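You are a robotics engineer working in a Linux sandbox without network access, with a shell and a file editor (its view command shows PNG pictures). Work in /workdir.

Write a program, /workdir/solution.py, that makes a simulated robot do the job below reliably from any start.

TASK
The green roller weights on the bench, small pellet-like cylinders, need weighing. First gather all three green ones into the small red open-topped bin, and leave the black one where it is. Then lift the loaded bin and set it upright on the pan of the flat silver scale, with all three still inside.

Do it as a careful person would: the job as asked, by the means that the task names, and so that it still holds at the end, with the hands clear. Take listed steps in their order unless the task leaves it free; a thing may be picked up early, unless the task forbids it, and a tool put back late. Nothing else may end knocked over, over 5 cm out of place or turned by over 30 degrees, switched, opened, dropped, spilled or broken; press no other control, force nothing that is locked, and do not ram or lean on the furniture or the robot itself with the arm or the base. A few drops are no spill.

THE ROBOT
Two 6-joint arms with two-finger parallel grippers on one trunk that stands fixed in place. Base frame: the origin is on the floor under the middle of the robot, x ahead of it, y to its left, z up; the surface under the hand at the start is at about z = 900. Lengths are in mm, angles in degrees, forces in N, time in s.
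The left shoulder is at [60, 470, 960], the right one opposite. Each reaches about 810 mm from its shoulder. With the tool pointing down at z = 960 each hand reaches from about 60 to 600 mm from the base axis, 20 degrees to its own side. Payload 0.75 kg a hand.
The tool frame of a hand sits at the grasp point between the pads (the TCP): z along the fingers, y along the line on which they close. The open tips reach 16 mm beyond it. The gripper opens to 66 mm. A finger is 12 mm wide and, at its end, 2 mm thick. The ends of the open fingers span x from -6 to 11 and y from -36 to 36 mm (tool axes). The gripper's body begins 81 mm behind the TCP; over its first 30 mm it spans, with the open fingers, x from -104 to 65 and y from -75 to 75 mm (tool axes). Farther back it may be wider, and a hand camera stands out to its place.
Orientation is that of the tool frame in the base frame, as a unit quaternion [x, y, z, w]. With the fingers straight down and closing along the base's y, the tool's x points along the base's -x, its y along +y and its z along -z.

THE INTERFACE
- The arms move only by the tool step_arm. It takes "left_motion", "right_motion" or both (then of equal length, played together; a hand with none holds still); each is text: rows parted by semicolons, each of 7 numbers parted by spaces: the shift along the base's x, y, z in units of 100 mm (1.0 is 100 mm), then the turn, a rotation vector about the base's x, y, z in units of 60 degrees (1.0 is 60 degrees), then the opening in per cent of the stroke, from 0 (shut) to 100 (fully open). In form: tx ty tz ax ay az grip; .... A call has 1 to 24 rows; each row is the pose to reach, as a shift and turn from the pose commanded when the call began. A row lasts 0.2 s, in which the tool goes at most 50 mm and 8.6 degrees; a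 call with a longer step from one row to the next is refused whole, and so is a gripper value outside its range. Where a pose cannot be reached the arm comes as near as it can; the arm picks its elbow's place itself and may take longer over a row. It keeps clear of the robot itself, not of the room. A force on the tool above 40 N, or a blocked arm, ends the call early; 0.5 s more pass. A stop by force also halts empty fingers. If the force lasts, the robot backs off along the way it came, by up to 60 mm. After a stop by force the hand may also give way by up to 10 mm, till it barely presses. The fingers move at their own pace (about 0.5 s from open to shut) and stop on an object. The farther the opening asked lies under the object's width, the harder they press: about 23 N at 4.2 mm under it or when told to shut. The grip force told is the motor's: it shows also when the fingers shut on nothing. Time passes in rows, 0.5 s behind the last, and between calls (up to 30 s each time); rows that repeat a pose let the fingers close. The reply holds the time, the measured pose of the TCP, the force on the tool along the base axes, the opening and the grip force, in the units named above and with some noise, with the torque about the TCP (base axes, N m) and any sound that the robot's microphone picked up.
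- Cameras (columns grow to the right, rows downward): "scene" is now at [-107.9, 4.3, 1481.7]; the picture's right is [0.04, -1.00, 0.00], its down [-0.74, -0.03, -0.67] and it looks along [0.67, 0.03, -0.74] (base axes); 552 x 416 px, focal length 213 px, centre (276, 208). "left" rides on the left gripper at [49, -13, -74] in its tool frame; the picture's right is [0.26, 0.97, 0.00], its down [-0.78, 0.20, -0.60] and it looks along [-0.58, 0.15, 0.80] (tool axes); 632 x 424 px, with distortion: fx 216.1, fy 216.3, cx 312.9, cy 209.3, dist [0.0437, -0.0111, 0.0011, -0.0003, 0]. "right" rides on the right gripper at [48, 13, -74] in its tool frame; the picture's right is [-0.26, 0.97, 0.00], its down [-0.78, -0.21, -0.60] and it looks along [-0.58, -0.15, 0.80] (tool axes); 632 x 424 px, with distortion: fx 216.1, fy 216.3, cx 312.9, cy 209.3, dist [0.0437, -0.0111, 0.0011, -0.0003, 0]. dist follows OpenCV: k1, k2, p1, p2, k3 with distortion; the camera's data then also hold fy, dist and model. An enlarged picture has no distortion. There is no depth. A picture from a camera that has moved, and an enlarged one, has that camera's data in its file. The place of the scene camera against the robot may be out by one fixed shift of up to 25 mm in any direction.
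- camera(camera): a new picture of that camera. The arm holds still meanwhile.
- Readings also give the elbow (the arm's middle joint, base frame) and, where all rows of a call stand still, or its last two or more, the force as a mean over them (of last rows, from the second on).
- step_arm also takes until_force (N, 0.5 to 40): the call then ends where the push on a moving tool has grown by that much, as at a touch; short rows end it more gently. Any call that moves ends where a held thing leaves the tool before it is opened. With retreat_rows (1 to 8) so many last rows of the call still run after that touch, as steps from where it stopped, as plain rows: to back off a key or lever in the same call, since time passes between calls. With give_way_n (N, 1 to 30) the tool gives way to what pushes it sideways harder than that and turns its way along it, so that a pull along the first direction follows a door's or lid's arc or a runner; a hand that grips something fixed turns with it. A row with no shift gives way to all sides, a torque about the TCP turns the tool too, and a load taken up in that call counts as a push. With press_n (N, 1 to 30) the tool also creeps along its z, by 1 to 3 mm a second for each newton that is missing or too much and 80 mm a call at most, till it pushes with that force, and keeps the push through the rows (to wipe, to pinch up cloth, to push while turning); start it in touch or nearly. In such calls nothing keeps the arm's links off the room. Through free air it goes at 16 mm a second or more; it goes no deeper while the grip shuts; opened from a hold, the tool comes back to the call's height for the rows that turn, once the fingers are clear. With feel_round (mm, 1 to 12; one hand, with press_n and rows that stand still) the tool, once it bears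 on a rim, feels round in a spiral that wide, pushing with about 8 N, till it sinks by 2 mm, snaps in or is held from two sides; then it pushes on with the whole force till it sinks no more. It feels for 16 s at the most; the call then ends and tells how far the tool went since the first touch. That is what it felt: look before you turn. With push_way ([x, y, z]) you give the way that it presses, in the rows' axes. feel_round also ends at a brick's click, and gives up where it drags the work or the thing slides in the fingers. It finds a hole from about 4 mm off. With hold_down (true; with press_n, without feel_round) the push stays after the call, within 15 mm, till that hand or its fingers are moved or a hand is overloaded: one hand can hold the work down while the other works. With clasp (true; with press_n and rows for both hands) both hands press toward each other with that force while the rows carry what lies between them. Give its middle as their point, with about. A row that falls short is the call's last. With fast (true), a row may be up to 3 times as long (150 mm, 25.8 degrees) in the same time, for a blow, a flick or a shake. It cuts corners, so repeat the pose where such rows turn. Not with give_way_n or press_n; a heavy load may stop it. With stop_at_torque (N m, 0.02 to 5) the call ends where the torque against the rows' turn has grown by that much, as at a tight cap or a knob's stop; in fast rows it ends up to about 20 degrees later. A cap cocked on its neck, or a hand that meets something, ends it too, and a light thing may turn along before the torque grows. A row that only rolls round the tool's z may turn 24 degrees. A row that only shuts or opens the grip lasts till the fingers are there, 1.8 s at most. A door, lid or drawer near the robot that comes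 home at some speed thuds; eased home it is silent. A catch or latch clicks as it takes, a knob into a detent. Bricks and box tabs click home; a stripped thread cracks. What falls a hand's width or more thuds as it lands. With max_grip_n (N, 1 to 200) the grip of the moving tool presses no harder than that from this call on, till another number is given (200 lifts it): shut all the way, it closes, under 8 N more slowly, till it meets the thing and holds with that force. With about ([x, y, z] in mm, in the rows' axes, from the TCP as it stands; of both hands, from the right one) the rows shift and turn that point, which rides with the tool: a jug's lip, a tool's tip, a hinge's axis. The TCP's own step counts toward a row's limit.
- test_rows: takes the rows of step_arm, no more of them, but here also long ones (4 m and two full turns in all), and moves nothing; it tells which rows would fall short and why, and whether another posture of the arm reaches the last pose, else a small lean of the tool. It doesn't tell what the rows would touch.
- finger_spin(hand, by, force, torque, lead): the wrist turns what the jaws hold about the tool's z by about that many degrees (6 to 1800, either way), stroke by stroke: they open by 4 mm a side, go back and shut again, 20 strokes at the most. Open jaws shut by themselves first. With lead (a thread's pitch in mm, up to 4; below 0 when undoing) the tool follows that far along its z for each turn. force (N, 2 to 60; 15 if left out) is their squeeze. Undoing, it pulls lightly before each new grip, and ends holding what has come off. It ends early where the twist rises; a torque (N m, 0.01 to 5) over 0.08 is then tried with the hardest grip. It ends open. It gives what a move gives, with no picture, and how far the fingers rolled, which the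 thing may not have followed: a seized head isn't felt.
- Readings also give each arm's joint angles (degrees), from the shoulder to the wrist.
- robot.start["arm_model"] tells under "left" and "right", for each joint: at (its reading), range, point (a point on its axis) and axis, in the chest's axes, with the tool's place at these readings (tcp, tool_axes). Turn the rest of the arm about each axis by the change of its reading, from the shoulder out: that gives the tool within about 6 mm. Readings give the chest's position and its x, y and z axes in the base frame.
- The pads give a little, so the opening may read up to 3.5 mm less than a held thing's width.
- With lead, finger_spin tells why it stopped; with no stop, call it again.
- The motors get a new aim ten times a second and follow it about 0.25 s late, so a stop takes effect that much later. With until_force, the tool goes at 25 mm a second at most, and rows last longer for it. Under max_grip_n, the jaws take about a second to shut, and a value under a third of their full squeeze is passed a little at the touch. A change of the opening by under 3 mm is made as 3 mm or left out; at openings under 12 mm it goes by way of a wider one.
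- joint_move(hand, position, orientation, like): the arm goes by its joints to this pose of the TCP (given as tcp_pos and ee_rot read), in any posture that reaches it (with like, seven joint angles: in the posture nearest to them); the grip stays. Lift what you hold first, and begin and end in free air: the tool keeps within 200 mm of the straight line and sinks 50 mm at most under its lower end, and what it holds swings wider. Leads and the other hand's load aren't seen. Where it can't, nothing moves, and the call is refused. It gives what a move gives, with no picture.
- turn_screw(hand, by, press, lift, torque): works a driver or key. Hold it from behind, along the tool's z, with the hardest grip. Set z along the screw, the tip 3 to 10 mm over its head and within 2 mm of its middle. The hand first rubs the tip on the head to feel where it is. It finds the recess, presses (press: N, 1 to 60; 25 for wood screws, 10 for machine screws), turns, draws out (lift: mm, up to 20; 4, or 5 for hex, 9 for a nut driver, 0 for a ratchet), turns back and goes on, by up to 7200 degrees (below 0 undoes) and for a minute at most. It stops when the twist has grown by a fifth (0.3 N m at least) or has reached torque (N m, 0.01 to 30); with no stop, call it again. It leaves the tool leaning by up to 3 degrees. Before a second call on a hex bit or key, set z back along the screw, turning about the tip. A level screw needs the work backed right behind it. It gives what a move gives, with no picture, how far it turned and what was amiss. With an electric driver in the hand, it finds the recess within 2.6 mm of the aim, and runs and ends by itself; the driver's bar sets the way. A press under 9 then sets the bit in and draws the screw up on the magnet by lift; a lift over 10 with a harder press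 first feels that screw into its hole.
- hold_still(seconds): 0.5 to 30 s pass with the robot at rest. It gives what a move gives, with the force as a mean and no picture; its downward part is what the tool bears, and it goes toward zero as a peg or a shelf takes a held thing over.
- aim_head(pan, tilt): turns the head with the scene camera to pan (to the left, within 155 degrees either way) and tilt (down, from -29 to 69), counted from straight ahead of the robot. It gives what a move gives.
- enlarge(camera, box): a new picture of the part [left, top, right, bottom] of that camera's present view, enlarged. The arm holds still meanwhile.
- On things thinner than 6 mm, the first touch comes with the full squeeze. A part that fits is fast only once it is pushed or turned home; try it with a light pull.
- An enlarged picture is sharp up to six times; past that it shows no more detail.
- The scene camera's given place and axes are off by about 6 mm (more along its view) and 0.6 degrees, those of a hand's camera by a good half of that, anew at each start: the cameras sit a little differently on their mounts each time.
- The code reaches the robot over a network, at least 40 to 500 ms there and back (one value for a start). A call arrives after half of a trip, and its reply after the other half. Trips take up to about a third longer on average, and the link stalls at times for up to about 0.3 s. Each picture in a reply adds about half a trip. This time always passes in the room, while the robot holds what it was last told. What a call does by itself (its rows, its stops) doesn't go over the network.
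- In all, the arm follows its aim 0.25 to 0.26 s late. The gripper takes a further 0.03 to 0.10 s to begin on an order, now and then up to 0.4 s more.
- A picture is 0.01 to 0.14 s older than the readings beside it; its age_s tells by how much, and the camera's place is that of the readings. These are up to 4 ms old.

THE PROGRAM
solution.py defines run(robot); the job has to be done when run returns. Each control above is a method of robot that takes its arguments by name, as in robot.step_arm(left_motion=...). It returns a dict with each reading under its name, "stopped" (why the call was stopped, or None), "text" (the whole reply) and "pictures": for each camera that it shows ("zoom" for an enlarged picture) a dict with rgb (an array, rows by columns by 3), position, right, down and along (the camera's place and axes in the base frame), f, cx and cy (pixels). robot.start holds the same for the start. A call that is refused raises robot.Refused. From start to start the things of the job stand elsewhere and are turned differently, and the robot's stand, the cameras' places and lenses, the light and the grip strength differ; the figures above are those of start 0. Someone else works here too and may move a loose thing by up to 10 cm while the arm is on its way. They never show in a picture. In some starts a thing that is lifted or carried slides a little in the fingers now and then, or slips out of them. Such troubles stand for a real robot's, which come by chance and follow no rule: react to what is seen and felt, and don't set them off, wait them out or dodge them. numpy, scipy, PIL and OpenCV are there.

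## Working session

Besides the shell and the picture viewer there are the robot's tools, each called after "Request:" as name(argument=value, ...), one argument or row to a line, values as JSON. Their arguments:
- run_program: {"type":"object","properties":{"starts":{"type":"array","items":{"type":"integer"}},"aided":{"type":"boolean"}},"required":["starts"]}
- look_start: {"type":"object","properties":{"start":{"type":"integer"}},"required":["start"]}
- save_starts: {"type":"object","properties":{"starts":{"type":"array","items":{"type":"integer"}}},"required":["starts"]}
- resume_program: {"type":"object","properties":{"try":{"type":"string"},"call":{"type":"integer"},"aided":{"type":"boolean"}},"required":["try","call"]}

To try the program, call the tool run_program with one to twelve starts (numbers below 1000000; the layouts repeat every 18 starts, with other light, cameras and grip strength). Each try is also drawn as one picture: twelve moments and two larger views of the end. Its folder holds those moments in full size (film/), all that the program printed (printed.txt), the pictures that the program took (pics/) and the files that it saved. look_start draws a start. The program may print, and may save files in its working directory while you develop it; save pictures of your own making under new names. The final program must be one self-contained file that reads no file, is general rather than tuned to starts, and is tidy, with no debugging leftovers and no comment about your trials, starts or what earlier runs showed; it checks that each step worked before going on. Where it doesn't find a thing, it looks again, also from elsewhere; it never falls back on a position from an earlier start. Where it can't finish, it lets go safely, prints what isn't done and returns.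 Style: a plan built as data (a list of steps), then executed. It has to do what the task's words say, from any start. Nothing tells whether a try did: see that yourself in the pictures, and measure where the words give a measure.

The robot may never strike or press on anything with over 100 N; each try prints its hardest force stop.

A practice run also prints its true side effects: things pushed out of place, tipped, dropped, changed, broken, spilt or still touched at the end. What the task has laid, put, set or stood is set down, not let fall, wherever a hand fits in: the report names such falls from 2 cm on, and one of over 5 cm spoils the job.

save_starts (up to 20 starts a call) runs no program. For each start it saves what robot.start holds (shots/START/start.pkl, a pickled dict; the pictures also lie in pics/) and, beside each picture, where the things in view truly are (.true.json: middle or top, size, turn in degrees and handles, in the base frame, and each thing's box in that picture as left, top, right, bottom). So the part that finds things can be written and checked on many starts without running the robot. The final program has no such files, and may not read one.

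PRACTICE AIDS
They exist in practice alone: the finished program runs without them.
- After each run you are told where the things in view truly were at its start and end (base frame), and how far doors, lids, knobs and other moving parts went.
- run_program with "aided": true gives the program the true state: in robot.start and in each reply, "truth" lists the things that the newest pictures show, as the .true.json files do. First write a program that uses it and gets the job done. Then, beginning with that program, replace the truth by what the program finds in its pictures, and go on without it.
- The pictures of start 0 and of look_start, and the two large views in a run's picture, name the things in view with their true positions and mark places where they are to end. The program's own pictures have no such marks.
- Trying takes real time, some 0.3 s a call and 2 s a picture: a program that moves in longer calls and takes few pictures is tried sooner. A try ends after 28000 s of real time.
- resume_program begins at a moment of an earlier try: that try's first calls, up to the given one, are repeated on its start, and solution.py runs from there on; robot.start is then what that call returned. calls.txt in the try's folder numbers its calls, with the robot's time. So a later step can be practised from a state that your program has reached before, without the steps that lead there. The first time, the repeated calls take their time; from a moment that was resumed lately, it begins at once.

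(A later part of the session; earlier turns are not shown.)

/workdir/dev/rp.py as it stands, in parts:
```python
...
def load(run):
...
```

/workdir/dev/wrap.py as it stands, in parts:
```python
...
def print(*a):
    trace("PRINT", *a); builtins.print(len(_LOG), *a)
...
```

View /workdir/m1.png

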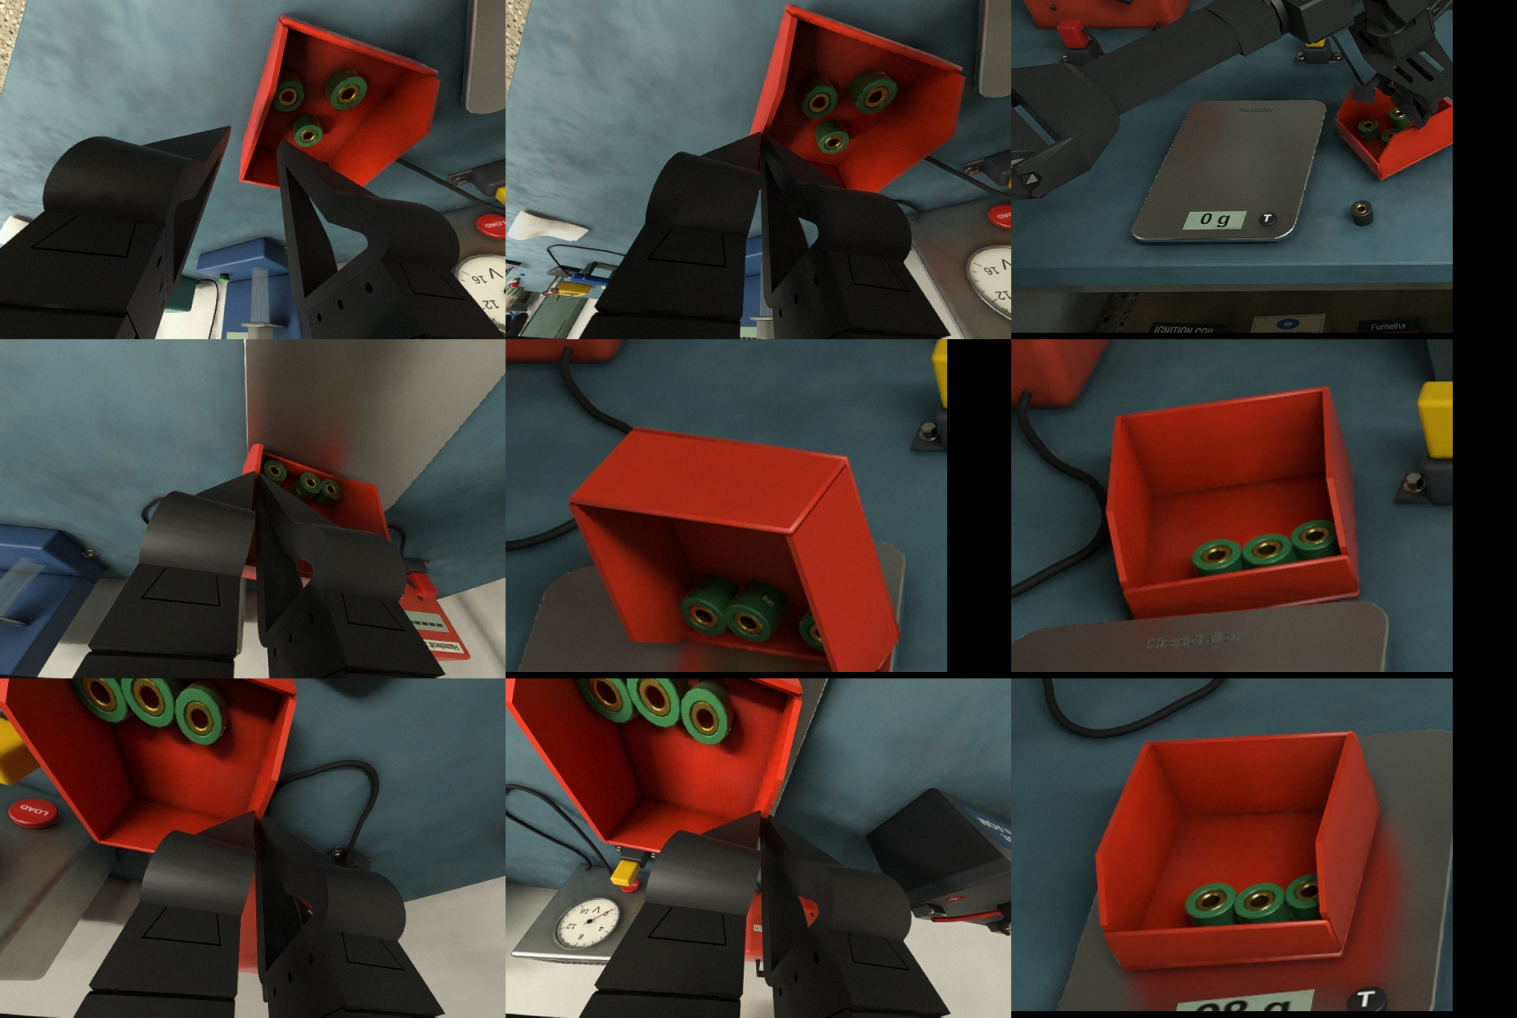

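```bash
cd /workdir && grep -h "held bin" runs/008_*/trace.txt | cut -c1-120 | awk '{print}' > /tmp/x; for s in 36 38 40 41 44 46 47 48 51 52 53; do echo "== $s"; grep "held bin\|PRINT [ls]" runs/008_start$s/trace.txt | sed 's/held bin \[[^]]*\]//' | cut -c1-90; done; cat runs/008_start41/trace.txt | cut -c1-150 | awk '$1>=119 && $1<=142' | grep move
```

```text
== 36
156    [-0.01 -0.12 -1.1] [-0.43 0.30 -0.57] 0.30 [0.96 0.96]
159    [-0.51 0.25 -0.76] [0.32 0.23 -0.19] 0.26 [0.95 0.96]
161    [-0.47 0.19 -0.83] [0.24 0.23 -0.26] 0.36 [0.95 0.96]
== 38
116    [0.53 0.66 0.76] [-0.20 0.94 0.43] 1.18 [0.94 0.95]
119    [-0.61 0.39 -0.06] [0.12 1.1 0.12] 0.76 [0.92 0.93]
121    [-0.57 0.40 0.20] [0.07 1.1 0.21] 1.07 [0.92 0.92]
== 40
141    [0.11 0.77 1.0] [-0.75 -0.24 0.30] 0.59 [0.96 0.97]
144    [-0.16 0.99 -2.4] [-0.25 0.71 0.14] 0.93 [0.94 0.97]
146    [-0.20 1.0 -2.4] [-0.18 0.74 0.09] 0.68 [0.94 0.96]
== 41
121    [1.2 -2.2 -0.32] [0.71 -0.61 -0.07] 1.11 [0.74 0.75]
124    [-0.76 -1.1 -0.37] [2.2 2.0 0.09] 2.90 [0.73 0.76]
127    [-0.33 -0.23 -0.03] [0.18 -0.53 -0.93] 1.58 [0.75 0.75]
128 PRINT set it on the pan: the left arm was stopped: stopped in row 6 (left hand): the f
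129    [-0.01 0.26 0.05] [-0.07 0.20 -0.54] 2.22 [0.78 0.79]
131    [-2.3 -0.09 0.24] [-1.00 1.5 -0.14] 1.20 [0.78 0.80]
135    [-2.0 0.96 0.04] [0.45 1.0 -0.11] 0.77 [0.78 0.81]
137 PRINT set down what is held: the left arm was stopped: stopped in row 5 (left hand): t
138    [-4.1 0.94 0.14] [-0.58 1.9 -0.26] 1.21 [0.81 0.86]
140    [0.13 0.05 0.02] [-0.05 -0.09 0.10] 0.76 [0.87 0.87]
143    [0.05 0.67 -0.04] [0.74 0.01 0.02] 0.89 [0.87 0.88]
166    [-1.4 0.69 3.6] [-0.86 2.0 0.24] 2.23 [0.85 0.90]
169    [0.58 0.02 -0.41] [-0.07 -0.53 -0.00] 0.36 [0.90 0.90]
171    [-0.11 -0.10 0.18] [-0.17 -0.02 -0.01] 0.53 [0.90 0.90]
== 44
153    [0.00 0.00 0.00] [0.00 0.00 0.00] 0.24 [0.54 0.54]
153 PRINT lift the bin: the fingers do not hold the bin
171    [-0.12 0.21 -0.71] [-1.5 1.6 0.23] 1.80 [0.92 0.92]
174    [-0.24 0.29 -0.70] [-0.12 2.3 0.11] 2.75 [0.93 0.94]
176    [-0.07 0.46 -0.84] [0.03 2.2 0.25] 2.26 [0.93 0.94]
== 46
134    [0.45 1.7 0.44] [-0.91 0.04 0.14] 0.90 [0.94 0.97]
137    [-0.51 1.6 1.5] [-0.46 -0.59 0.22] 0.93 [0.96 0.97]
140    [-0.44 1.9 1.8] [0.05 -0.64 0.21] 0.49 [0.96 0.97]
== 47
117    [-0.18 -0.46 0.03] [-0.35 0.16 0.06] 0.35 [0.95 0.95]
121    [0.02 -0.98 -0.42] [-0.71 0.15 -0.38] 0.47 [0.96 0.96]
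123    [-0.35 -1.4 -1.1] [-0.91 0.68 -0.96] 1.00 [0.96 0.97]
== 48
143    [-0.96 -1.1 0.24] [0.09 -0.55 -0.54] 0.63 [0.95 0.96]
146    [-1.4 -1.6 -0.24] [0.02 -0.33 -0.94] 0.23 [0.95 0.96]
148    [-1.3 -1.5 -0.10] [0.23 -0.38 -0.91] 0.54 [0.95 0.96]
== 51
133    [5.4 3.7 0.02] [-0.03 0.73 0.80] 0.88 [0.77 0.87]
136    [-0.50 -3.5 2.0] [0.80 -0.54 -0.53] 1.39 [0.94 0.91]
138    [-0.38 -4.0 2.4] [0.51 -0.75 -0.59] 1.13 [0.93 0.90]
== 52
130    [1.7 0.18 -4.7] [-1.7 1.9 -0.02] 2.68 [0.79 0.83]
133    [0.25 0.99 0.12] [-0.96 -0.02 -0.52] 0.84 [0.94 0.95]
135    [0.32 1.2 -0.31] [-0.07 -0.33 -0.56] 0.24 [0.94 0.94]
== 53
116    [0.40 0.16 -1.5] [-0.05 -2.8 -0.73] 2.87 [0.70 0.70]
116 PRINT lift the bin: the fingers do not hold the bin
136    [0.07 0.25 0.15] [-1.0 -0.21 -0.36] 0.83 [0.92 0.93]
139    [-0.24 0.56 -0.02] [-0.26 0.13 -0.33] 0.69 [0.92 0.93]
141    [-0.14 0.75 0.17] [-0.20 0.03 -0.06] 0.40 [0.92 0.93]
120     move l [441.7 264.9 983.8] [0.83 0.71 -3.8] [0.26 0.16 -0.22] [1.8 0.60] -72.92 
123     move l [431.1 419.2 983.6] [0.61 -0.76 4.3] [-0.25 -0.01 -0.27] [1.6 0.00] -86.72 
125     move l [430.5 421.8 970.1] [-1.1 0.93 7.6] [-0.16 -0.75 0.14] [1.6 0.00] -91.25 
126     move l [430.5 421.8 970.1] [-0.52 0.96 7.2] [-0.37 -1.1 0.16] [0.00 0.00] -91.50 
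128     move l [430.5 421.8 955.1] [3.0 0.24 18.6] [-0.07 -2.5 -0.08] [0.00 0.00] -92.25 STOP
130     move l [441.2 267.7 982.1] [1.0 0.35 4.5] [0.01 -0.92 0.12] [0.00 0.60] -75.76 
132     move l [441.2 267.7 952.6] [-0.11 -0.57 4.6] [-0.42 -0.28 0.10] [0.00 0.00] -79.54 
133     move l [441.2 267.7 952.6] [-0.11 -0.44 3.2] [-0.29 -0.40 -0.11] [0.00 0.00] -79.77 
134     move l [441.2 267.7 952.6] [-0.01 -0.44 3.2] [-0.29 -0.40 -0.11] [0.00 0.00] -79.75 
136     move l [441.2 267.7 937.6] [2.6 -1.4 14.1] [-0.71 -1.5 -0.14] [0.00 0.00] -80.59 
137     move l [441.2 267.7 937.6] [2.4 -1.0 11.9] [-0.69 -1.7 0.01] [0.00 0.00] -81.13 STOP
139     move l [443.7 266.4 982.7] [2.9 -0.46 2.0] [-0.63 -0.38 0.08] [1.8 0.60] -75.90 
141     move l [443.7 266.4 953.1] [-1.5 0.11 3.9] [-0.08 -0.62 -0.11] [0.00 0.00] -80.67 
142     move l [443.7 266.4 953.1] [-0.83 -0.46 -0.38] [0.15 -0.26 -0.09] [0.00 0.60] -80.57 
```

```bash
cd /workdir && python3 dev/rp.py m1.png 3 0.8 008_start41:121,124,129,138,143,171 008_start44:153 008_start53:116 008_start52:130;  python3 - <<'E'
import sys; sys.path.insert(0,'/workdir/dev')
from rp import *
s,log,n=load('008_start41')
for i in range(118,146):
    name,k,r=log[i]
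    if name=='step_arm': print(i,r['left_tcp_pos'],r['left_contact_force'],r['left_ft_torque'],r['left_grip_width'],r['left_grasp_force'])
E
grep "calibrated\|hand bin" runs/008_start41/trace.txt | sed -n '9,30p' | cut -c1-170
```

```text
118 [443.0, 258.0, 940.2] [15.0, -10.3, 0.2] [0.3, 0.29, 0.03] 30.9 0.1
119 [443.0, 257.9, 940.0] [11.4, -7.1, 0.2] [-0.25, -0.17, 0.01] 2.0 33.0
120 [444.1, 258.8, 978.3] [-0.2, 0.2, -10.1] [-0.25, -0.32, -0.05] 2.0 33.0
123 [435.9, 414.4, 986.5] [17.1, -4.2, 0.1] [0.12, -0.16, 0.01] 2.0 32.7
125 [433.4, 418.8, 976.3] [15.6, -3.7, 8.4] [0.14, 0.7, 0.02] 2.0 33.0
126 [433.9, 418.8, 975.9] [-1.8, -0.4, 27.0] [0.2, 0.8, 0.0] 2.0 32.7
128 [437.4, 417.8, 972.4] [-7.2, 1.8, -4.4] [-0.11, -0.47, 0.0] 2.0 32.5
130 [443.7, 261.2, 985.0] [-13.0, 8.0, -4.7] [-0.1, -0.42, -0.01] 2.0 32.3
132 [442.3, 260.2, 955.4] [1.5, -1.8, 11.0] [0.38, 0.13, 0.03] 2.0 33.2
133 [442.3, 260.3, 954.0] [-2.8, 1.7, 12.2] [0.05, 0.23, 0.08] 2.0 33.1
134 [442.4, 260.3, 954.0] [1.1, -0.9, 18.3] [0.24, 0.75, 0.05] 2.0 33.6
136 [444.9, 259.2, 950.0] [4.6, -4.4, 36.3] [0.34, 0.8, 0.07] 2.1 32.6
137 [444.7, 259.5, 947.8] [-7.1, 4.7, -3.4] [-0.19, -0.31, 0.01] 2.0 32.9
139 [448.1, 258.8, 983.2] [0.5, 0.5, -10.5] [-0.23, -0.37, -0.01] 2.0 33.4
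141 [443.6, 259.2, 955.6] [2.1, -1.5, 6.2] [0.22, 0.4, 0.05] 2.0 32.5
142 [444.2, 258.6, 951.3] [-14.7, 7.4, -3.9] [-0.02, -0.3, -0.03] 2.0 31.9
144 [444.9, 257.8, 947.7] [4.7, -3.7, 23.2] [0.51, 0.69, 0.07] 2.0 33.3
145 [447.0, 256.9, 947.2] [4.5, -3.6, 35.6] [0.53, 0.74, 0.02] 2.0 33.3
43   hand bin left [426.5 208.9 1008.8] [439.5 215.4 898.9] [0.71 1.5 -0.32] [-0.40 -0.21 0.30] 0.97
45   hand bin left [434.8 215.2 986.1] [439.1 215.8 899.2] [-0.38 0.39 0.29] [-0.60 -0.12 0.21] 0.98
56   hand bin left [447.8 207.7 1036.6] [440.1 213.7 899.2] [1.0 -2.1 -0.02] [0.59 -1.1 -0.48] 0.96
70   hand bin left [439.4 195.1 1006.5] [440.1 214.6 901.1] [-0.09 0.92 1.9] [0.22 -1.2 0.29] 0.95
74   hand bin left [438.3 193.9 992.7] [439.6 214.7 901.6] [-0.50 0.05 0.43] [-0.04 -1.6 -0.02] 0.94
82   hand bin left [449.2 208.3 1039.9] [439.9 213.9 899.2] [0.32 -0.84 -2.4] [1.00 -0.69 -0.20] 0.96
97   hand bin left [407.7 217.1 1006.8] [440.2 213.6 898.8] [0.29 -0.28 -0.42] [0.79 -0.52 0.36] 0.94
100   hand bin left [409.5 221.4 992.1] [439.9 213.4 898.7] [-0.22 -0.16 -0.02] [0.38 -0.38 -0.10] 0.95
111   hand bin left [451.6 204.6 1035.5] [440.0 214.3 899.3] [0.04 0.83 0.59] [0.89 -0.69 -0.37] 0.95
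113   hand bin left [444.3 264.9 1011.2] [436.8 213.8 900.2] [-3.2 -0.43 0.81] [0.19 -0.18 0.29] 0.95
116   hand bin left [441.7 265.9 979.9] [436.7 214.3 900.3] [-0.10 0.48 0.16] [0.19 0.19 -0.04] 0.96
151   hand bin left [447.0 206.6 1037.7] [442.0 211.7 898.7] [5.3 -2.6 -1.6] [0.47 -1.2 -0.26] 0.95
157   hand bin left [449.2 205.0 1033.5] [441.3 212.2 899.2] [-0.00 -0.25 -0.61] [1.2 -0.39 -0.97] 0.95
159   hand bin left [392.0 214.3 1013.2] [440.6 208.9 897.9] [-0.68 -3.3 -1.4] [-0.09 -0.79 0.05] 0.94
162   hand bin left [392.4 209.9 977.4] [442.4 208.8 896.9] [1.8 -0.09 -0.94] [-0.79 0.12 -0.48] 0.94
178   hand bin left [439.8 363.5 1054.9] [430.4 370.9 917.5] [2.0 2.8 -0.33] [3.3 -0.69 -0.36] 0.96
184   hand bin left [440.2 369.8 1053.9] [430.6 370.3 916.8] [-1.8 -0.82 -1.1] [1.8 -0.77 -0.75] 0.96
```

View /workdir/m1.png

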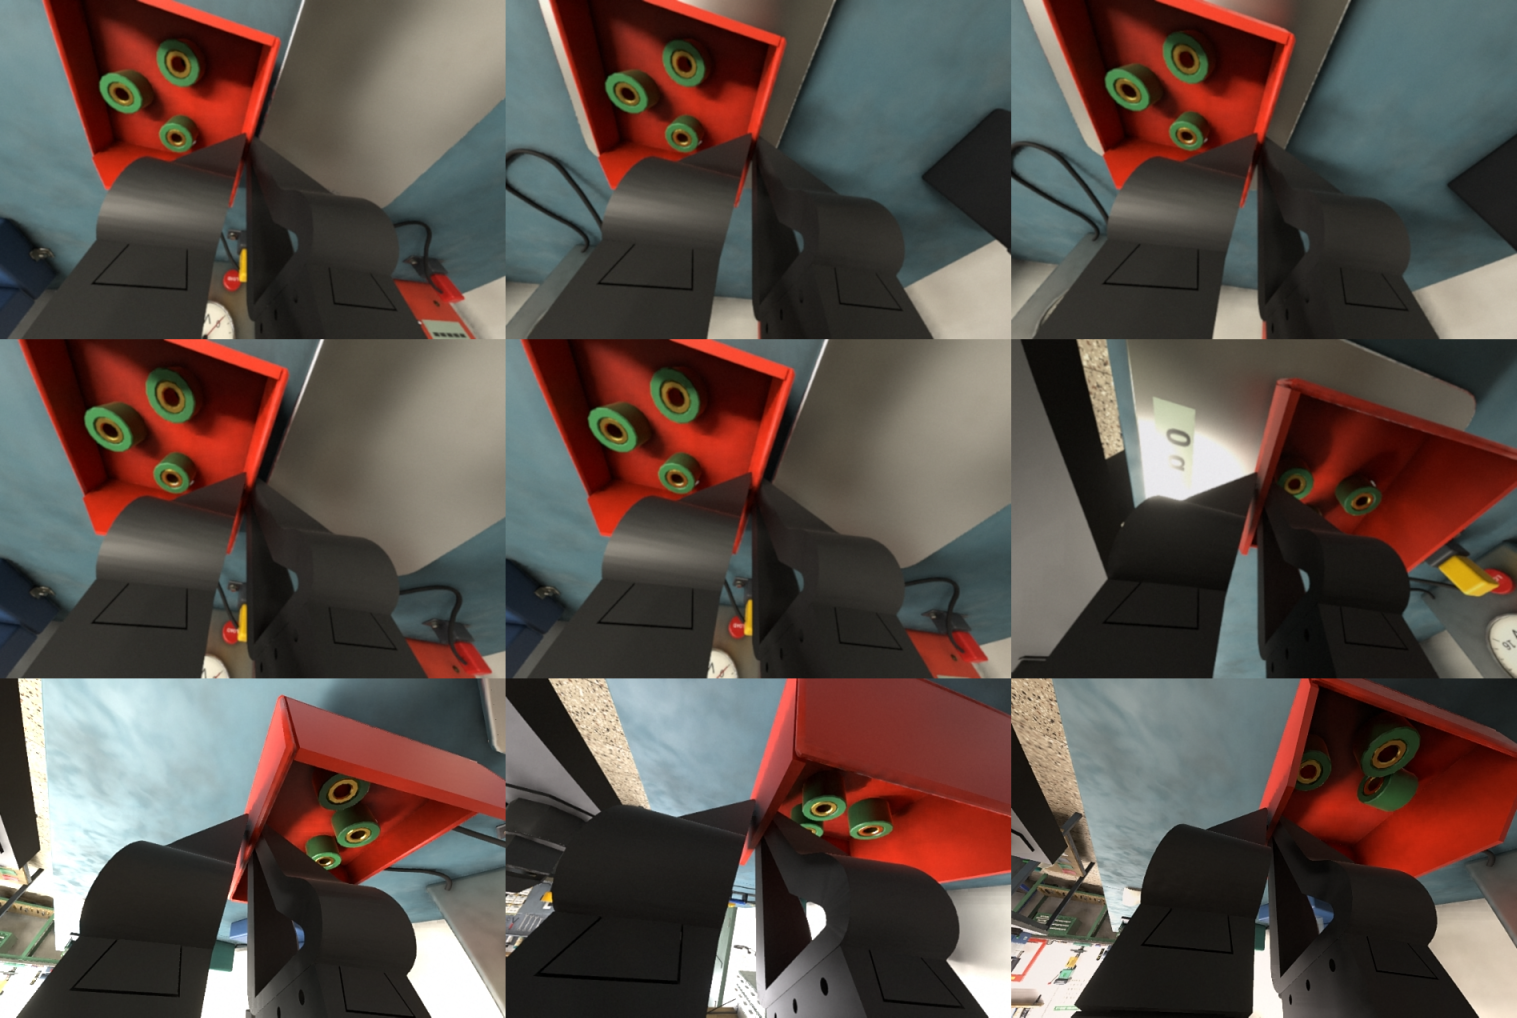

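```bash
cd /workdir && ls && wc -l src/*.py && cat build.py && cat src/a_head.py src/b_vision.py
```

```text
bak
build.py
dev
layouts.py
m1.png
m2.png
montage.py
pics
runs
shots
solution.py
src
start0
  145 src/a_head.py
  154 src/b_vision.py
  190 src/c_find.py
  289 src/d_robot.py
  309 src/e_plan.py
  497 src/f_job.py
 1584 total
"""python3 build.py [final]  -> solution.py (dev build logs calls and keeps trace lines)"""
import sys,glob,re
src=''.join(open(f).read() for f in sorted(glob.glob('/workdir/src/*.py')))
if 'final' in sys.argv:
    src=''.join(l for l in src.splitlines(True) if not l.lstrip().startswith('trace('))
else:
    src+=open('/workdir/dev/wrap.py').read()
open('/workdir/solution.py','w').write(src)
compile(src,'solution.py','exec'); print(len(src.splitlines()),'lines')
"""Gather the three green rollers into the red bin, then set the bin on the scale.

The scene camera maps the bench; the hand cameras steer every grip and every setting down.
Lengths are in mm and angles in degrees, in the base frame unless a name says otherwise.
"""
import itertools
from dataclasses import dataclass, field, replace

import cv2
import numpy as np
from scipy import ndimage
from scipy.optimize import least_squares
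from scipy.spatial.transform import Rotation

ROLLERS_WANTED = 3
ROLLER_RADIUS, ROLLER_LENGTH, BUSH_RADIUS = 11.5, 18.0, 6.8
BIN_HALF_WIDTH, BIN_HALF_DEPTH, BIN_HEIGHT, BIN_WALL = 50.0, 52.5, 52.0, 3.0
BIN_SIDE = [(52.5, 0), (52.5, 52), (-27.5, 52), (-49.5, 28), (-52.5, 25), (-52.5, 0)]  # (y, z); low front at -y
SCALE_HALF_LENGTH, SCALE_HALF_WIDTH, SCALE_HEIGHT = 110.0, 85.0, 18.0
PAN_OFFSET = 18.0  # from the scale's middle, away from the display that faces the robot
NOMINAL_BENCH = 900.0

# A finger in the tool frame. Each face is (its place at the tip, its growth per mm behind the tip);
# the inner and outer faces count from half the opening.
STROKE, TIP_Z, FINGER_LENGTH = 66.0, 16.0, 66.0
FINGER_NEAR, FINGER_FAR = (8.9, 0.205), (-0.9, -0.345)
FINGER_INNER, FINGER_OUTER = (-0.4, 0.09), (1.5, 0.44)

UP = np.array([0.0, 0.0, 1.0])


class Setback(Exception):
    """A step did not work; the job goes on from a fresh look at the bench."""


# ---------------------------------------------------------------- geometry

def turn(vector):
    """Rotation matrix of a rotation vector in degrees."""
    return Rotation.from_rotvec(np.asarray(vector, float), degrees=True).as_matrix()


def turn_vector(matrix):
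    return Rotation.from_matrix(matrix).as_rotvec(degrees=True)


def yawed(angle):
    return turn([0, 0, angle])


def heading(vector):
    return float(np.degrees(np.arctan2(vector[1], vector[0])))


def wrapped(angle, period=360.0):
    return (angle + period / 2) % period - period / 2


def apart(a, b):
    """Level distance between points."""
    return np.linalg.norm((np.asarray(a) - np.asarray(b))[..., :2], axis=-1)


def grid(xs, ys, z):
    return np.array([(x, y, z) for x in xs for y in ys], float)


def along_path(corners, spacing):
    """Points along a polyline, at most `spacing` from each other."""
    corners = np.asarray(corners, float)
    legs = [np.linspace(a, b, int(np.linalg.norm(b - a) / spacing) + 1, endpoint=False)
            for a, b in zip(corners, corners[1:])]
    return np.concatenate(legs + [corners[-1:]])


def circle(radius, z, count=24):
    angles = np.linspace(0, 2 * np.pi, count, endpoint=False)
    return np.c_[radius * np.cos(angles), radius * np.sin(angles), np.full(count, z)]


@dataclass(frozen=True, eq=False)
class Pose:
    place: np.ndarray
    axes: np.ndarray = field(default_factory=lambda: np.eye(3))

    def to_base(self, points):
        return np.asarray(points, float) @ self.axes.T + self.place

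    def to_own(self, points):
        return (np.asarray(points, float) - self.place) @ self.axes

    def __matmul__(self, other):
        return Pose(self.to_base(other.place), self.axes @ other.axes)

    def inverse(self):
        return Pose(self.to_own(np.zeros(3)), self.axes.T)

    def shifted(self, shift):
        return Pose(self.place + shift, self.axes)

    def nudged(self, change):
        """Shifted by change[:3] and turned on the spot by change[3:]."""
        return Pose(self.place + change[:3], turn(change[3:]) @ self.axes)

    def backed_off(self, distance):
        return self.shifted(-distance * self.axes[:, 2])

    @property
    def lean(self):
        """Angle between the own z axis and the vertical line."""
        return float(np.degrees(np.arccos(min(1.0, abs(self.axes[2, 2])))))


def tool_axes(yaw, tilt):
    """Fingers down and closing level, their tips swung out by `tilt` toward `yaw`."""
    return yawed(yaw) @ turn([0, 180 - tilt, 0])


# ---------------------------------------------------------------- shapes, as lists of convex parts

def bin_shape():
    left, right = (np.array([(x, y, z) for y, z in BIN_SIDE]) for x in (-BIN_HALF_WIDTH, BIN_HALF_WIDTH))
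    sides = [left, right] + [np.array([left[i], left[j], right[j], right[i]]) for i, j in ((0, 1), (0, 5), (4, 5))]
    return [along_path(np.r_[side, side[:1]], 20) for side in sides]


def scale_shape(corner=18.0):
    """The top face, which holds the scale's origin."""
    ring = circle(corner, 0)
    return [ring + np.sign(ring + 1e-9) * [SCALE_HALF_LENGTH - corner, SCALE_HALF_WIDTH - corner, 0]]


def face(line, behind_tip):
    return line[0] + line[1] * behind_tip


def finger_shape(opening, length):
    return [np.array([(face(x, s), side * (opening / 2 + face(y, s)), TIP_Z - s) for s in (0, length)
                      for x in (FINGER_NEAR, FINGER_FAR) for y in (FINGER_INNER, FINGER_OUTER)])
            for side in (-1, 1)]


BIN = bin_shape()
SCALE = scale_shape()
ROLLER = [np.r_[circle(ROLLER_RADIUS, -ROLLER_LENGTH / 2), circle(ROLLER_RADIUS, ROLLER_LENGTH / 2)]]


# ---------------------------------------------------------------- pictures

class View:
    """An undistorted picture with its camera and with its pixels sorted by colour."""

    def __init__(self, picture, camera):
        self.camera = camera
        self.focal = np.array([picture["f"], picture.get("fy", picture["f"])], float)
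        self.centre = np.array([picture["cx"], picture["cy"]], float)
        self.rgb = np.asarray(picture["rgb"], np.float32)[..., :3]
        if picture.get("dist") is not None:
            lens = np.array([[self.focal[0], 0, self.centre[0]], [0, self.focal[1], self.centre[1]], [0, 0, 1]])
            maps = cv2.initUndistortRectifyMap(lens, np.asarray(picture["dist"], float), None, lens,
                                               self.rgb.shape[1::-1], cv2.CV_32FC1)
            self.rgb = cv2.remap(self.rgb, *maps, cv2.INTER_LINEAR)
        self.size = self.rgb.shape[:2]
        self.hidden = ndimage.binary_dilation(self.rgb.max(axis=2) == 0, iterations=2)
        self._sort_colours()

    def _sort_colours(self):
        """Hues count from the bench top's hue, which takes out the camera's colour cast."""
        smooth = cv2.GaussianBlur(self.rgb, (0, 0), 0.8) + 4
        warm, cool = np.log(smooth[..., 0] / smooth[..., 1]), np.log(smooth[..., 2] / smooth[..., 1])
        top = (abs(warm + 0.27) < 0.2) & (abs(cool - 0.05) < 0.17) & (smooth[..., 1] > 60)
        if top.sum() < 1500:
            neutral = (-0.24, 0.03, 105.0)
        else:
            neutral = [np.median(layer[top]) for layer in (warm, cool, smooth[..., 1])]
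        warm, cool = warm - neutral[0], cool - neutral[1]
        self.light = smooth.max(axis=2) / neutral[2]
        self.red = (warm > 0.95) & (self.light > 0.2)
        self.green = (cool < -0.25) & (warm < 0.12) & (self.light > 0.2)
        self.brass = (cool < -0.5) & (warm > 0.2) & (warm < 0.85)
        self.bench = (abs(cool - 0.03) < 0.17) & (warm < 0.15) & (warm > -0.55) & (self.light > 0.25)
        self.silver = (abs(warm - 0.33) < 0.17) & (abs(cool + 0.17) < 0.17) & (self.light > 0.45)

    def project(self, points):
        own = self.camera.to_own(points)
        return own[..., :2] / np.maximum(own[..., 2:], 1.0) * self.focal + self.centre

    def on_level(self, pixel, z):
        """Where the ray through a pixel comes down to height z; None if it does not."""
        ray = self.camera.axes @ np.r_[(np.asarray(pixel) - self.centre) / self.focal, 1]
        if ray[2] > -0.15 or z >= self.camera.place[2]:
            return None
        return self.camera.place + ray * (z - self.camera.place[2]) / ray[2]

    def in_front(self, points):
        return self.camera.to_own(points)[..., 2] > 8

    def sample(self, mask, pixels):
        """The mask at these pixels, False off the picture."""
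        column, row = np.moveaxis(np.rint(pixels).astype(int), -1, 0)
        inside = (row >= 0) & (row < self.size[0]) & (column >= 0) & (column < self.size[1])
        return inside & mask[row * inside, column * inside]

    def shows(self, points):
        return self.in_front(points) & self.sample(~self.hidden, self.project(points))

    def draw(self, shape, pose):
        canvas = np.zeros(self.size, np.uint8)
        for part in shape:
            points = pose.to_base(part)
            points = points[self.in_front(points)]
            if len(points) > 2:
                cv2.fillConvexPoly(canvas, cv2.convexHull(np.rint(self.project(points) * 8).astype(np.int32)), 1, shift=3)
        return canvas > 0

    def hide(self, shape, pose, margin):
        self.hidden |= grown(self.draw(shape, pose), margin)

    def outline(self, shape, pose):
        """Own-frame points on the shape's silhouette, with their outward normals in the picture."""
        points = np.concatenate(shape)
        points = points[self.in_front(pose.to_base(points))]
        if len(points) < 3:
            return np.zeros((0, 3)), np.zeros((0, 2))
        pixels = self.project(pose.to_base(points))
        hull = cv2.convexHull(pixels.astype(np.float32), returnPoints=False)[:, 0]
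        middle = pixels[hull].mean(axis=0)
        found, normals = [np.zeros((0, 3))], [np.zeros((0, 2))]
        for i, j in zip(hull, np.roll(hull, 1)):
            is_edge = any(all(abs(part - points[k]).sum(axis=1).min() < 1e-6 for k in (i, j)) for part in shape)
            run = pixels[j] - pixels[i]
            length = np.linalg.norm(run)
            if is_edge and length > 0.5:
                count = int(min(length / 4, 60)) + 1
                normal = np.array([-run[1], run[0]]) / length
                found.append(points[i] + np.outer((np.arange(count) + 0.5) / count, points[j] - points[i]))
                normals.append(np.tile(normal * np.sign(normal @ (pixels[i] - middle)), (count, 1)))
        return np.concatenate(found), np.concatenate(normals)

    def edges(self, pixels, normals, inside, outside, span):
        """For each pixel, how far along its normal `inside` gives way to `outside`; NaN where it does not."""
        half = 6
        steps = np.arange(-2 * span - half, 2 * span + half + 1) / 2
        probes = pixels[:, None] + steps[None, :, None] * normals[:, None]
        within, beyond = self.sample(inside, probes), self.sample(outside, probes)
        crossing = within[:, half:-half] & ~within[:, half + 1:1 - half] & beyond[:, 2 * half:]
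        index = np.where(crossing, abs(steps[half:-half]), np.inf).argmin(axis=1)
        across = np.take_along_axis(probes, (index[:, None] + np.arange(2 * half + 1))[..., None], axis=1)
        colours = cv2.remap(self.rgb, across.astype(np.float32), None, cv2.INTER_LINEAR)
        contrast = colours[:, 0] - colours[:, -1]
        share = np.einsum("nkc,nc->nk", colours - colours[:, -1:], contrast) / (np.sum(contrast ** 2, axis=1) + 1)[:, None]
        offsets = steps[index] + (np.clip(share, 0, 1).sum(axis=1) - 0.5) / 2
        return np.where(crossing.any(axis=1), offsets, np.nan)

    def fit(self, shapes, pose, inside, outside, freedom, spans):
        """Pull the shapes' silhouettes onto the colour border. `freedom` is the doubt in the pose's six values."""
        freedom, change = np.asarray(freedom, float), np.zeros(6)
        for span in spans:
            current = pose.nudged(change * freedom)
            points, normals = (np.concatenate(a) for a in zip(*(self.outline(shape, current) for shape in shapes)))
            if len(points) < 6:
                break
            pixels = self.project(current.to_base(points))
            offsets = self.edges(pixels, normals, inside, outside, span)
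            good = np.isfinite(offsets)
            if good.sum() < 6:
                break
            points, normals = points[good], normals[good]
            wanted = np.sum(pixels[good] * normals, axis=1) + offsets[good]
            slack = max(0.7, span / 5)

            def misfit(values):
                drawn = self.project(pose.nudged(values * freedom).to_base(points))
                gaps = (np.sum(drawn * normals, axis=1) - wanted) / slack
                return np.r_[np.sign(gaps) * np.sqrt(np.log1p(gaps ** 2)), values]
            change = least_squares(misfit, change, max_nfev=15).x
        return pose.nudged(change * freedom)


def grown(mask, margin):
    disc = cv2.getStructuringElement(cv2.MORPH_ELLIPSE, (2 * margin + 1, 2 * margin + 1))
    return cv2.dilate(mask.astype(np.uint8), disc) > 0


def blobs(mask, least):
    """Connected parts of a mask with at least so many pixels, the largest first."""
    _, labels, stats, _ = cv2.connectedComponentsWithStats(mask.astype(np.uint8))
    areas = stats[1:, cv2.CC_STAT_AREA]
    return [labels == i + 1 for i in np.argsort(-areas) if areas[i] >= least]


def centroid(mask):
    moments = cv2.moments(mask.astype(np.uint8))
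    return np.array([moments["m10"], moments["m01"]]) / max(moments["m00"], 1)


def camera_of(picture):
    axes = Rotation.from_matrix(np.c_[picture["right"], picture["down"], picture["along"]]).as_matrix()
    return Pose(np.array(picture["position"], float), axes)
```

```bash
cd /workdir && cat src/c_find.py
```

```text
# ---------------------------------------------------------------- finding things

MIRROR_BLUR = [1.1, 1.1, 1.25]  # by which the bin's image in the scale looks larger than the bin


def is_over(scale, spot):
    return bool(np.all(abs(scale.to_own(spot)[:2]) < [SCALE_HALF_LENGTH, SCALE_HALF_WIDTH]))


def bin_match(view, pose, scale):
    """From 0 to 1: how well a bin at this pose, and its image in the polished scale, explain the red."""
    drawn = view.draw(BIN, pose) & ~view.hidden
    image = Pose(pose.place * [1, 1, -1] + 2 * scale.place[2] * UP, pose.axes * [[1], [1], [-1]] * MIRROR_BLUR)
    red = view.red & ~view.hidden & (drawn | ~(view.draw(BIN, image) & view.draw(SCALE, scale)))
    _, labels = cv2.connectedComponents(red.astype(np.uint8))
    touched = np.bincount(labels[drawn & red], minlength=labels.max() + 1) > 0
    hits = np.sum(drawn & red)
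    return hits / (np.sum(touched[labels]) + np.sum(drawn & ~red) - np.sum(drawn & (view.green | view.brass)) + 300)


def fit_bin(view, pose, freedom, spans=(24, 12, 6, 3)):
    return view.fit([BIN], pose, view.red & ~view.hidden, (view.bench | view.silver) & ~view.hidden, freedom, spans)


def search_bin(view, level, scale, in_range, height_doubt=2.0):
    """The pose and match of the best bin among the red patches, whatever its place and turn."""
    patches = [(b, view.on_level(centroid(b), level + BIN_HEIGHT / 2)) for b in blobs(view.red & ~view.hidden, 300)]
    patches = [(b, spot) for b, spot in patches if spot is not None and in_range(spot)][:4]
    rough = []
    for _, spot in patches:
        middle = centroid(np.any([b for b, other in patches if apart(spot, other) < 90], axis=0))
        away = yawed(heading(spot - view.camera.place))[:, 0]
        trials = [(level, 0)] + [(scale.place[2], step) for step in (0, 18, 36, 54) if apart(spot, scale.place) < 130]
        for (floor, step), yaw in itertools.product(trials, range(0, 360, 18)):
            wanted = view.on_level(middle, floor + BIN_HEIGHT / 2)
            if wanted is None:
                continue
            pose = Pose(wanted - UP * BIN_HEIGHT / 2, yawed(yaw))
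            for _ in range(3):
                drawn = view.draw(BIN, pose) & ~view.hidden
                got = view.on_level(centroid(drawn), wanted[2]) if drawn.any() else None
                pose = pose if got is None else pose.shifted(wanted - got)
            rough.append(pose.shifted(step * away))
    if not rough:
        return None, 0.0
    best = max(rough, key=lambda pose: bin_match(view, pose, scale)
               - 0.2 * (is_over(scale, pose.place) != (pose.place[2] > level + SCALE_HEIGHT / 2)))
    fits = [fit_bin(view, Pose(best.place, best.axes @ yawed(quarter)), [20, 20, height_doubt, 0.5, 0.5, 10])
            for quarter in (0, 90, 180, 270)]
    return max(((pose, bin_match(view, pose, scale)) for pose in fits), key=lambda fit: fit[1])


def top_view(view, mask, xs, ys, z):
    """The mask as seen from above on the level z, with x along the rows and y along the columns."""
    points = np.stack(np.meshgrid(xs, ys, [z], indexing="ij"), axis=-1)[:, :, 0]
    return view.sample(mask & ~view.hidden, view.project(points)) & view.in_front(points)


def search_scale(view, level, xs, ys):
    """The pose and match of the best silver slab with bench top round it; its x runs away from the robot."""
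    top = level + SCALE_HEIGHT
    silver, bench, red = (top_view(view, mask, xs, ys, top).astype(np.float32) for mask in (view.silver, view.bench, view.red))
    ticks = np.arange(-40, 41) * (xs[1] - xs[0])
    cells = np.stack(np.meshgrid(ticks, ticks, [0], indexing="ij"), axis=-1)[:, :, 0]
    best, pose = -np.inf, None
    for yaw in range(-90, 90, 5):
        beyond = np.max(abs(cells @ yawed(yaw))[..., :2] - [SCALE_HALF_LENGTH, SCALE_HALF_WIDTH], axis=-1)
        slab, border = (beyond < 0).astype(np.float32), ((beyond > 0) & (beyond < 20)).astype(np.float32)
        score = (cv2.filter2D(silver + 0.6 * red - 3 * bench, -1, slab / slab.sum(), borderType=cv2.BORDER_CONSTANT)
                 + cv2.filter2D(bench - silver, -1, border / border.sum(), borderType=cv2.BORDER_CONSTANT)) / 2
        if score.max() > best:
            i, j = np.unravel_index(score.argmax(), score.shape)
            best, pose = score.max(), Pose(np.array([xs[i], ys[j], top]), yawed(yaw))
    return fit_scale(view, pose), best


def fit_scale(view, pose):
    return view.fit([SCALE], pose, ~view.bench & ~view.red & ~view.hidden, view.bench & ~view.hidden,
                    [8, 8, 0, 0, 0, 4], (10, 5, 3))


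def standing(spot):
    """A roller that stands on this spot."""
    return Pose(spot + ROLLER_LENGTH / 2 * UP)


def roller_postures(spot, floor):
    """A roller standing, and lying in various directions, on the floor at this spot."""
    lying = [Pose(np.r_[spot[:2], floor + ROLLER_RADIUS], yawed(yaw) @ turn([0, 90, 0])) for yaw in range(0, 180, 15)]
    return [standing(np.r_[spot[:2], floor])] + lying


def is_lying(roller):
    return roller.lean > 45


def best_roller(view, patch, taken, floor_at):
    """The roller pose that best explains a green patch, and its match."""
    spot = view.on_level(centroid(patch), floor_at(None) + ROLLER_LENGTH / 2)
    floor = floor_at(spot)
    spot = view.on_level(centroid(patch), floor + ROLLER_LENGTH / 2)
    unknown, core = view.hidden | taken, ~(view.green | view.bench | view.red | view.silver)
    body_votes = np.select([unknown, view.green, view.red, core], [0, 1, -0.3, -0.3], -1).astype(np.float32)
    bush_votes = np.select([unknown, view.brass, view.red, core], [0, 2, -0.3, 1], -1).astype(np.float32)
    postures = roller_postures(spot, floor)
    area = view.draw(ROLLER, postures[0]).sum()
    radius = int(1.8 * ROLLER_RADIUS * view.focal[0] / view.camera.to_own(spot)[2]) + 3
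    x, y, width, height = cv2.boundingRect(patch.astype(np.uint8))
    left, top = max(x - 2 * radius, 0), max(y - 2 * radius, 0)
    window = np.s_[top:y + height + 2 * radius, left:x + width + 2 * radius]
    near = grown(patch[window], radius // 2)
    best = (-np.inf, None)
    for pose in postures:
        end = np.sign(pose.to_own(view.camera.place)[2]) * ROLLER_LENGTH / 2
        stencil = np.zeros((2 * radius + 1, 2 * radius + 1), np.uint8)
        for value, part in ((1, ROLLER[0]), (2, circle(BUSH_RADIUS, end))):
            pixels = view.project(pose.to_base(part)) - view.project(pose.place) + radius
            cv2.fillConvexPoly(stencil, cv2.convexHull(np.rint(pixels * 8).astype(np.int32)), value, shift=3)
        score = sum(cv2.filter2D(votes[window], -1, (stencil == value).astype(np.float32), borderType=cv2.BORDER_CONSTANT)
                    for value, votes in ((1, body_votes), (2, bush_votes))) / max(area, np.count_nonzero(stencil))
        score = np.where(near, score - 0.08 * is_lying(pose), -np.inf)
        row, column = np.unravel_index(score.argmax(), score.shape)
        place = view.on_level((column + left, row + top), pose.place[2])
        if score.max() > best[0] and place is not None:
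            best = (score.max(), Pose(place, pose.axes))
    return best[1], best[0]


def find_green_rollers(view, floor_at, in_range):
    """(pose, match) of each green roller. `floor_at` tells the height of what bears a thing at a spot."""
    found, taken = [], np.zeros(view.size, bool)
    for patch in blobs(ndimage.binary_opening(view.green & ~view.hidden), 20):
        spot = view.on_level(centroid(patch), floor_at(None) + SCALE_HEIGHT + ROLLER_LENGTH / 2)
        if spot is None or not in_range(spot):
            continue
        area = np.pi * (ROLLER_RADIUS * view.focal[0] / view.camera.to_own(spot)[2]) ** 2
        round_it = grown(patch, 6) & ~grown(patch, 3) & ~view.hidden
        plain = view.bench | view.red | view.silver | view.green | view.brass | (view.light < 0.4)
        if patch.sum() > 6 * area or np.sum(round_it & plain) < 0.6 * round_it.sum():
            continue
        for _ in range(ROLLERS_WANTED):
            rest = blobs(ndimage.binary_opening(patch & ~taken), 0.1 * area)
            if not rest:
                break
            pose, match = best_roller(view, rest[0], taken, floor_at)
            if match < 0.15 or any(np.linalg.norm(pose.place - other.place) < 15 for other, _ in found):
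                break
            found.append((pose, match))
            taken |= grown(view.draw(ROLLER, pose), 2)
    return found


def find_other_rollers(view, level, in_range):
    """Poses of rollers that are not green, known by their brass bush in a dark body."""
    found = []
    for bush in blobs(ndimage.binary_closing(view.brass & ~view.hidden, iterations=2), 12):
        x, y, width, height = cv2.boundingRect(bush.astype(np.uint8))
        top = view.on_level((x + (width - 1) / 2, y + (height - 1) / 2), level + ROLLER_LENGTH)
        if top is None or not in_range(top):
            continue
        size = max(width, height) * view.camera.to_own(top)[2] / view.focal[0]
        body = view.project(top + circle(9.5, 0))
        dark = view.sample((view.light < 0.85) & ~view.green & ~view.red & ~view.hidden, body)
        round_it = view.sample(view.bench | view.hidden, view.project(top + circle(30, -9)))
        if 8 < size < 22 and dark.mean() > 0.7 and round_it.mean() > 0.4:
            found.append(Pose(top - UP * ROLLER_LENGTH / 2))
    return found


def fit_roller(view, pose, freedom):
    """Refine a roller's place by its silhouette, whose size tells the distance."""
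    body = ndimage.binary_fill_holes(view.green | view.brass) & ~view.hidden
    spin = 10 if is_lying(pose) else 0
    return view.fit([ROLLER], pose, body, (view.bench | view.silver) & ~view.hidden, [*freedom, 0, 0, spin], (8, 4, 2))


def fit_fingertips(view, tool, opening):
    """The tool's pose as the picture shows it, or None if the fingertips do not stand out."""
    tips = [[part] for part in finger_shape(opening, 30)]
    dark = (view.light < 0.55) & ~view.red
    pose = view.fit(tips, tool, dark, ~dark, [4, 4, 4, 0, 0, 0], (26, 14, 7, 3))
    for tip in tips:
        points, normals = view.outline(tip, pose)
        real = points[:, 2] > TIP_Z - 29.9
        offsets = view.edges(view.project(pose.to_base(points[real])), normals[real], dark, ~dark, 3)
        if np.mean(abs(offsets) < 1.2) < 0.6:
            return None
    return pose
```

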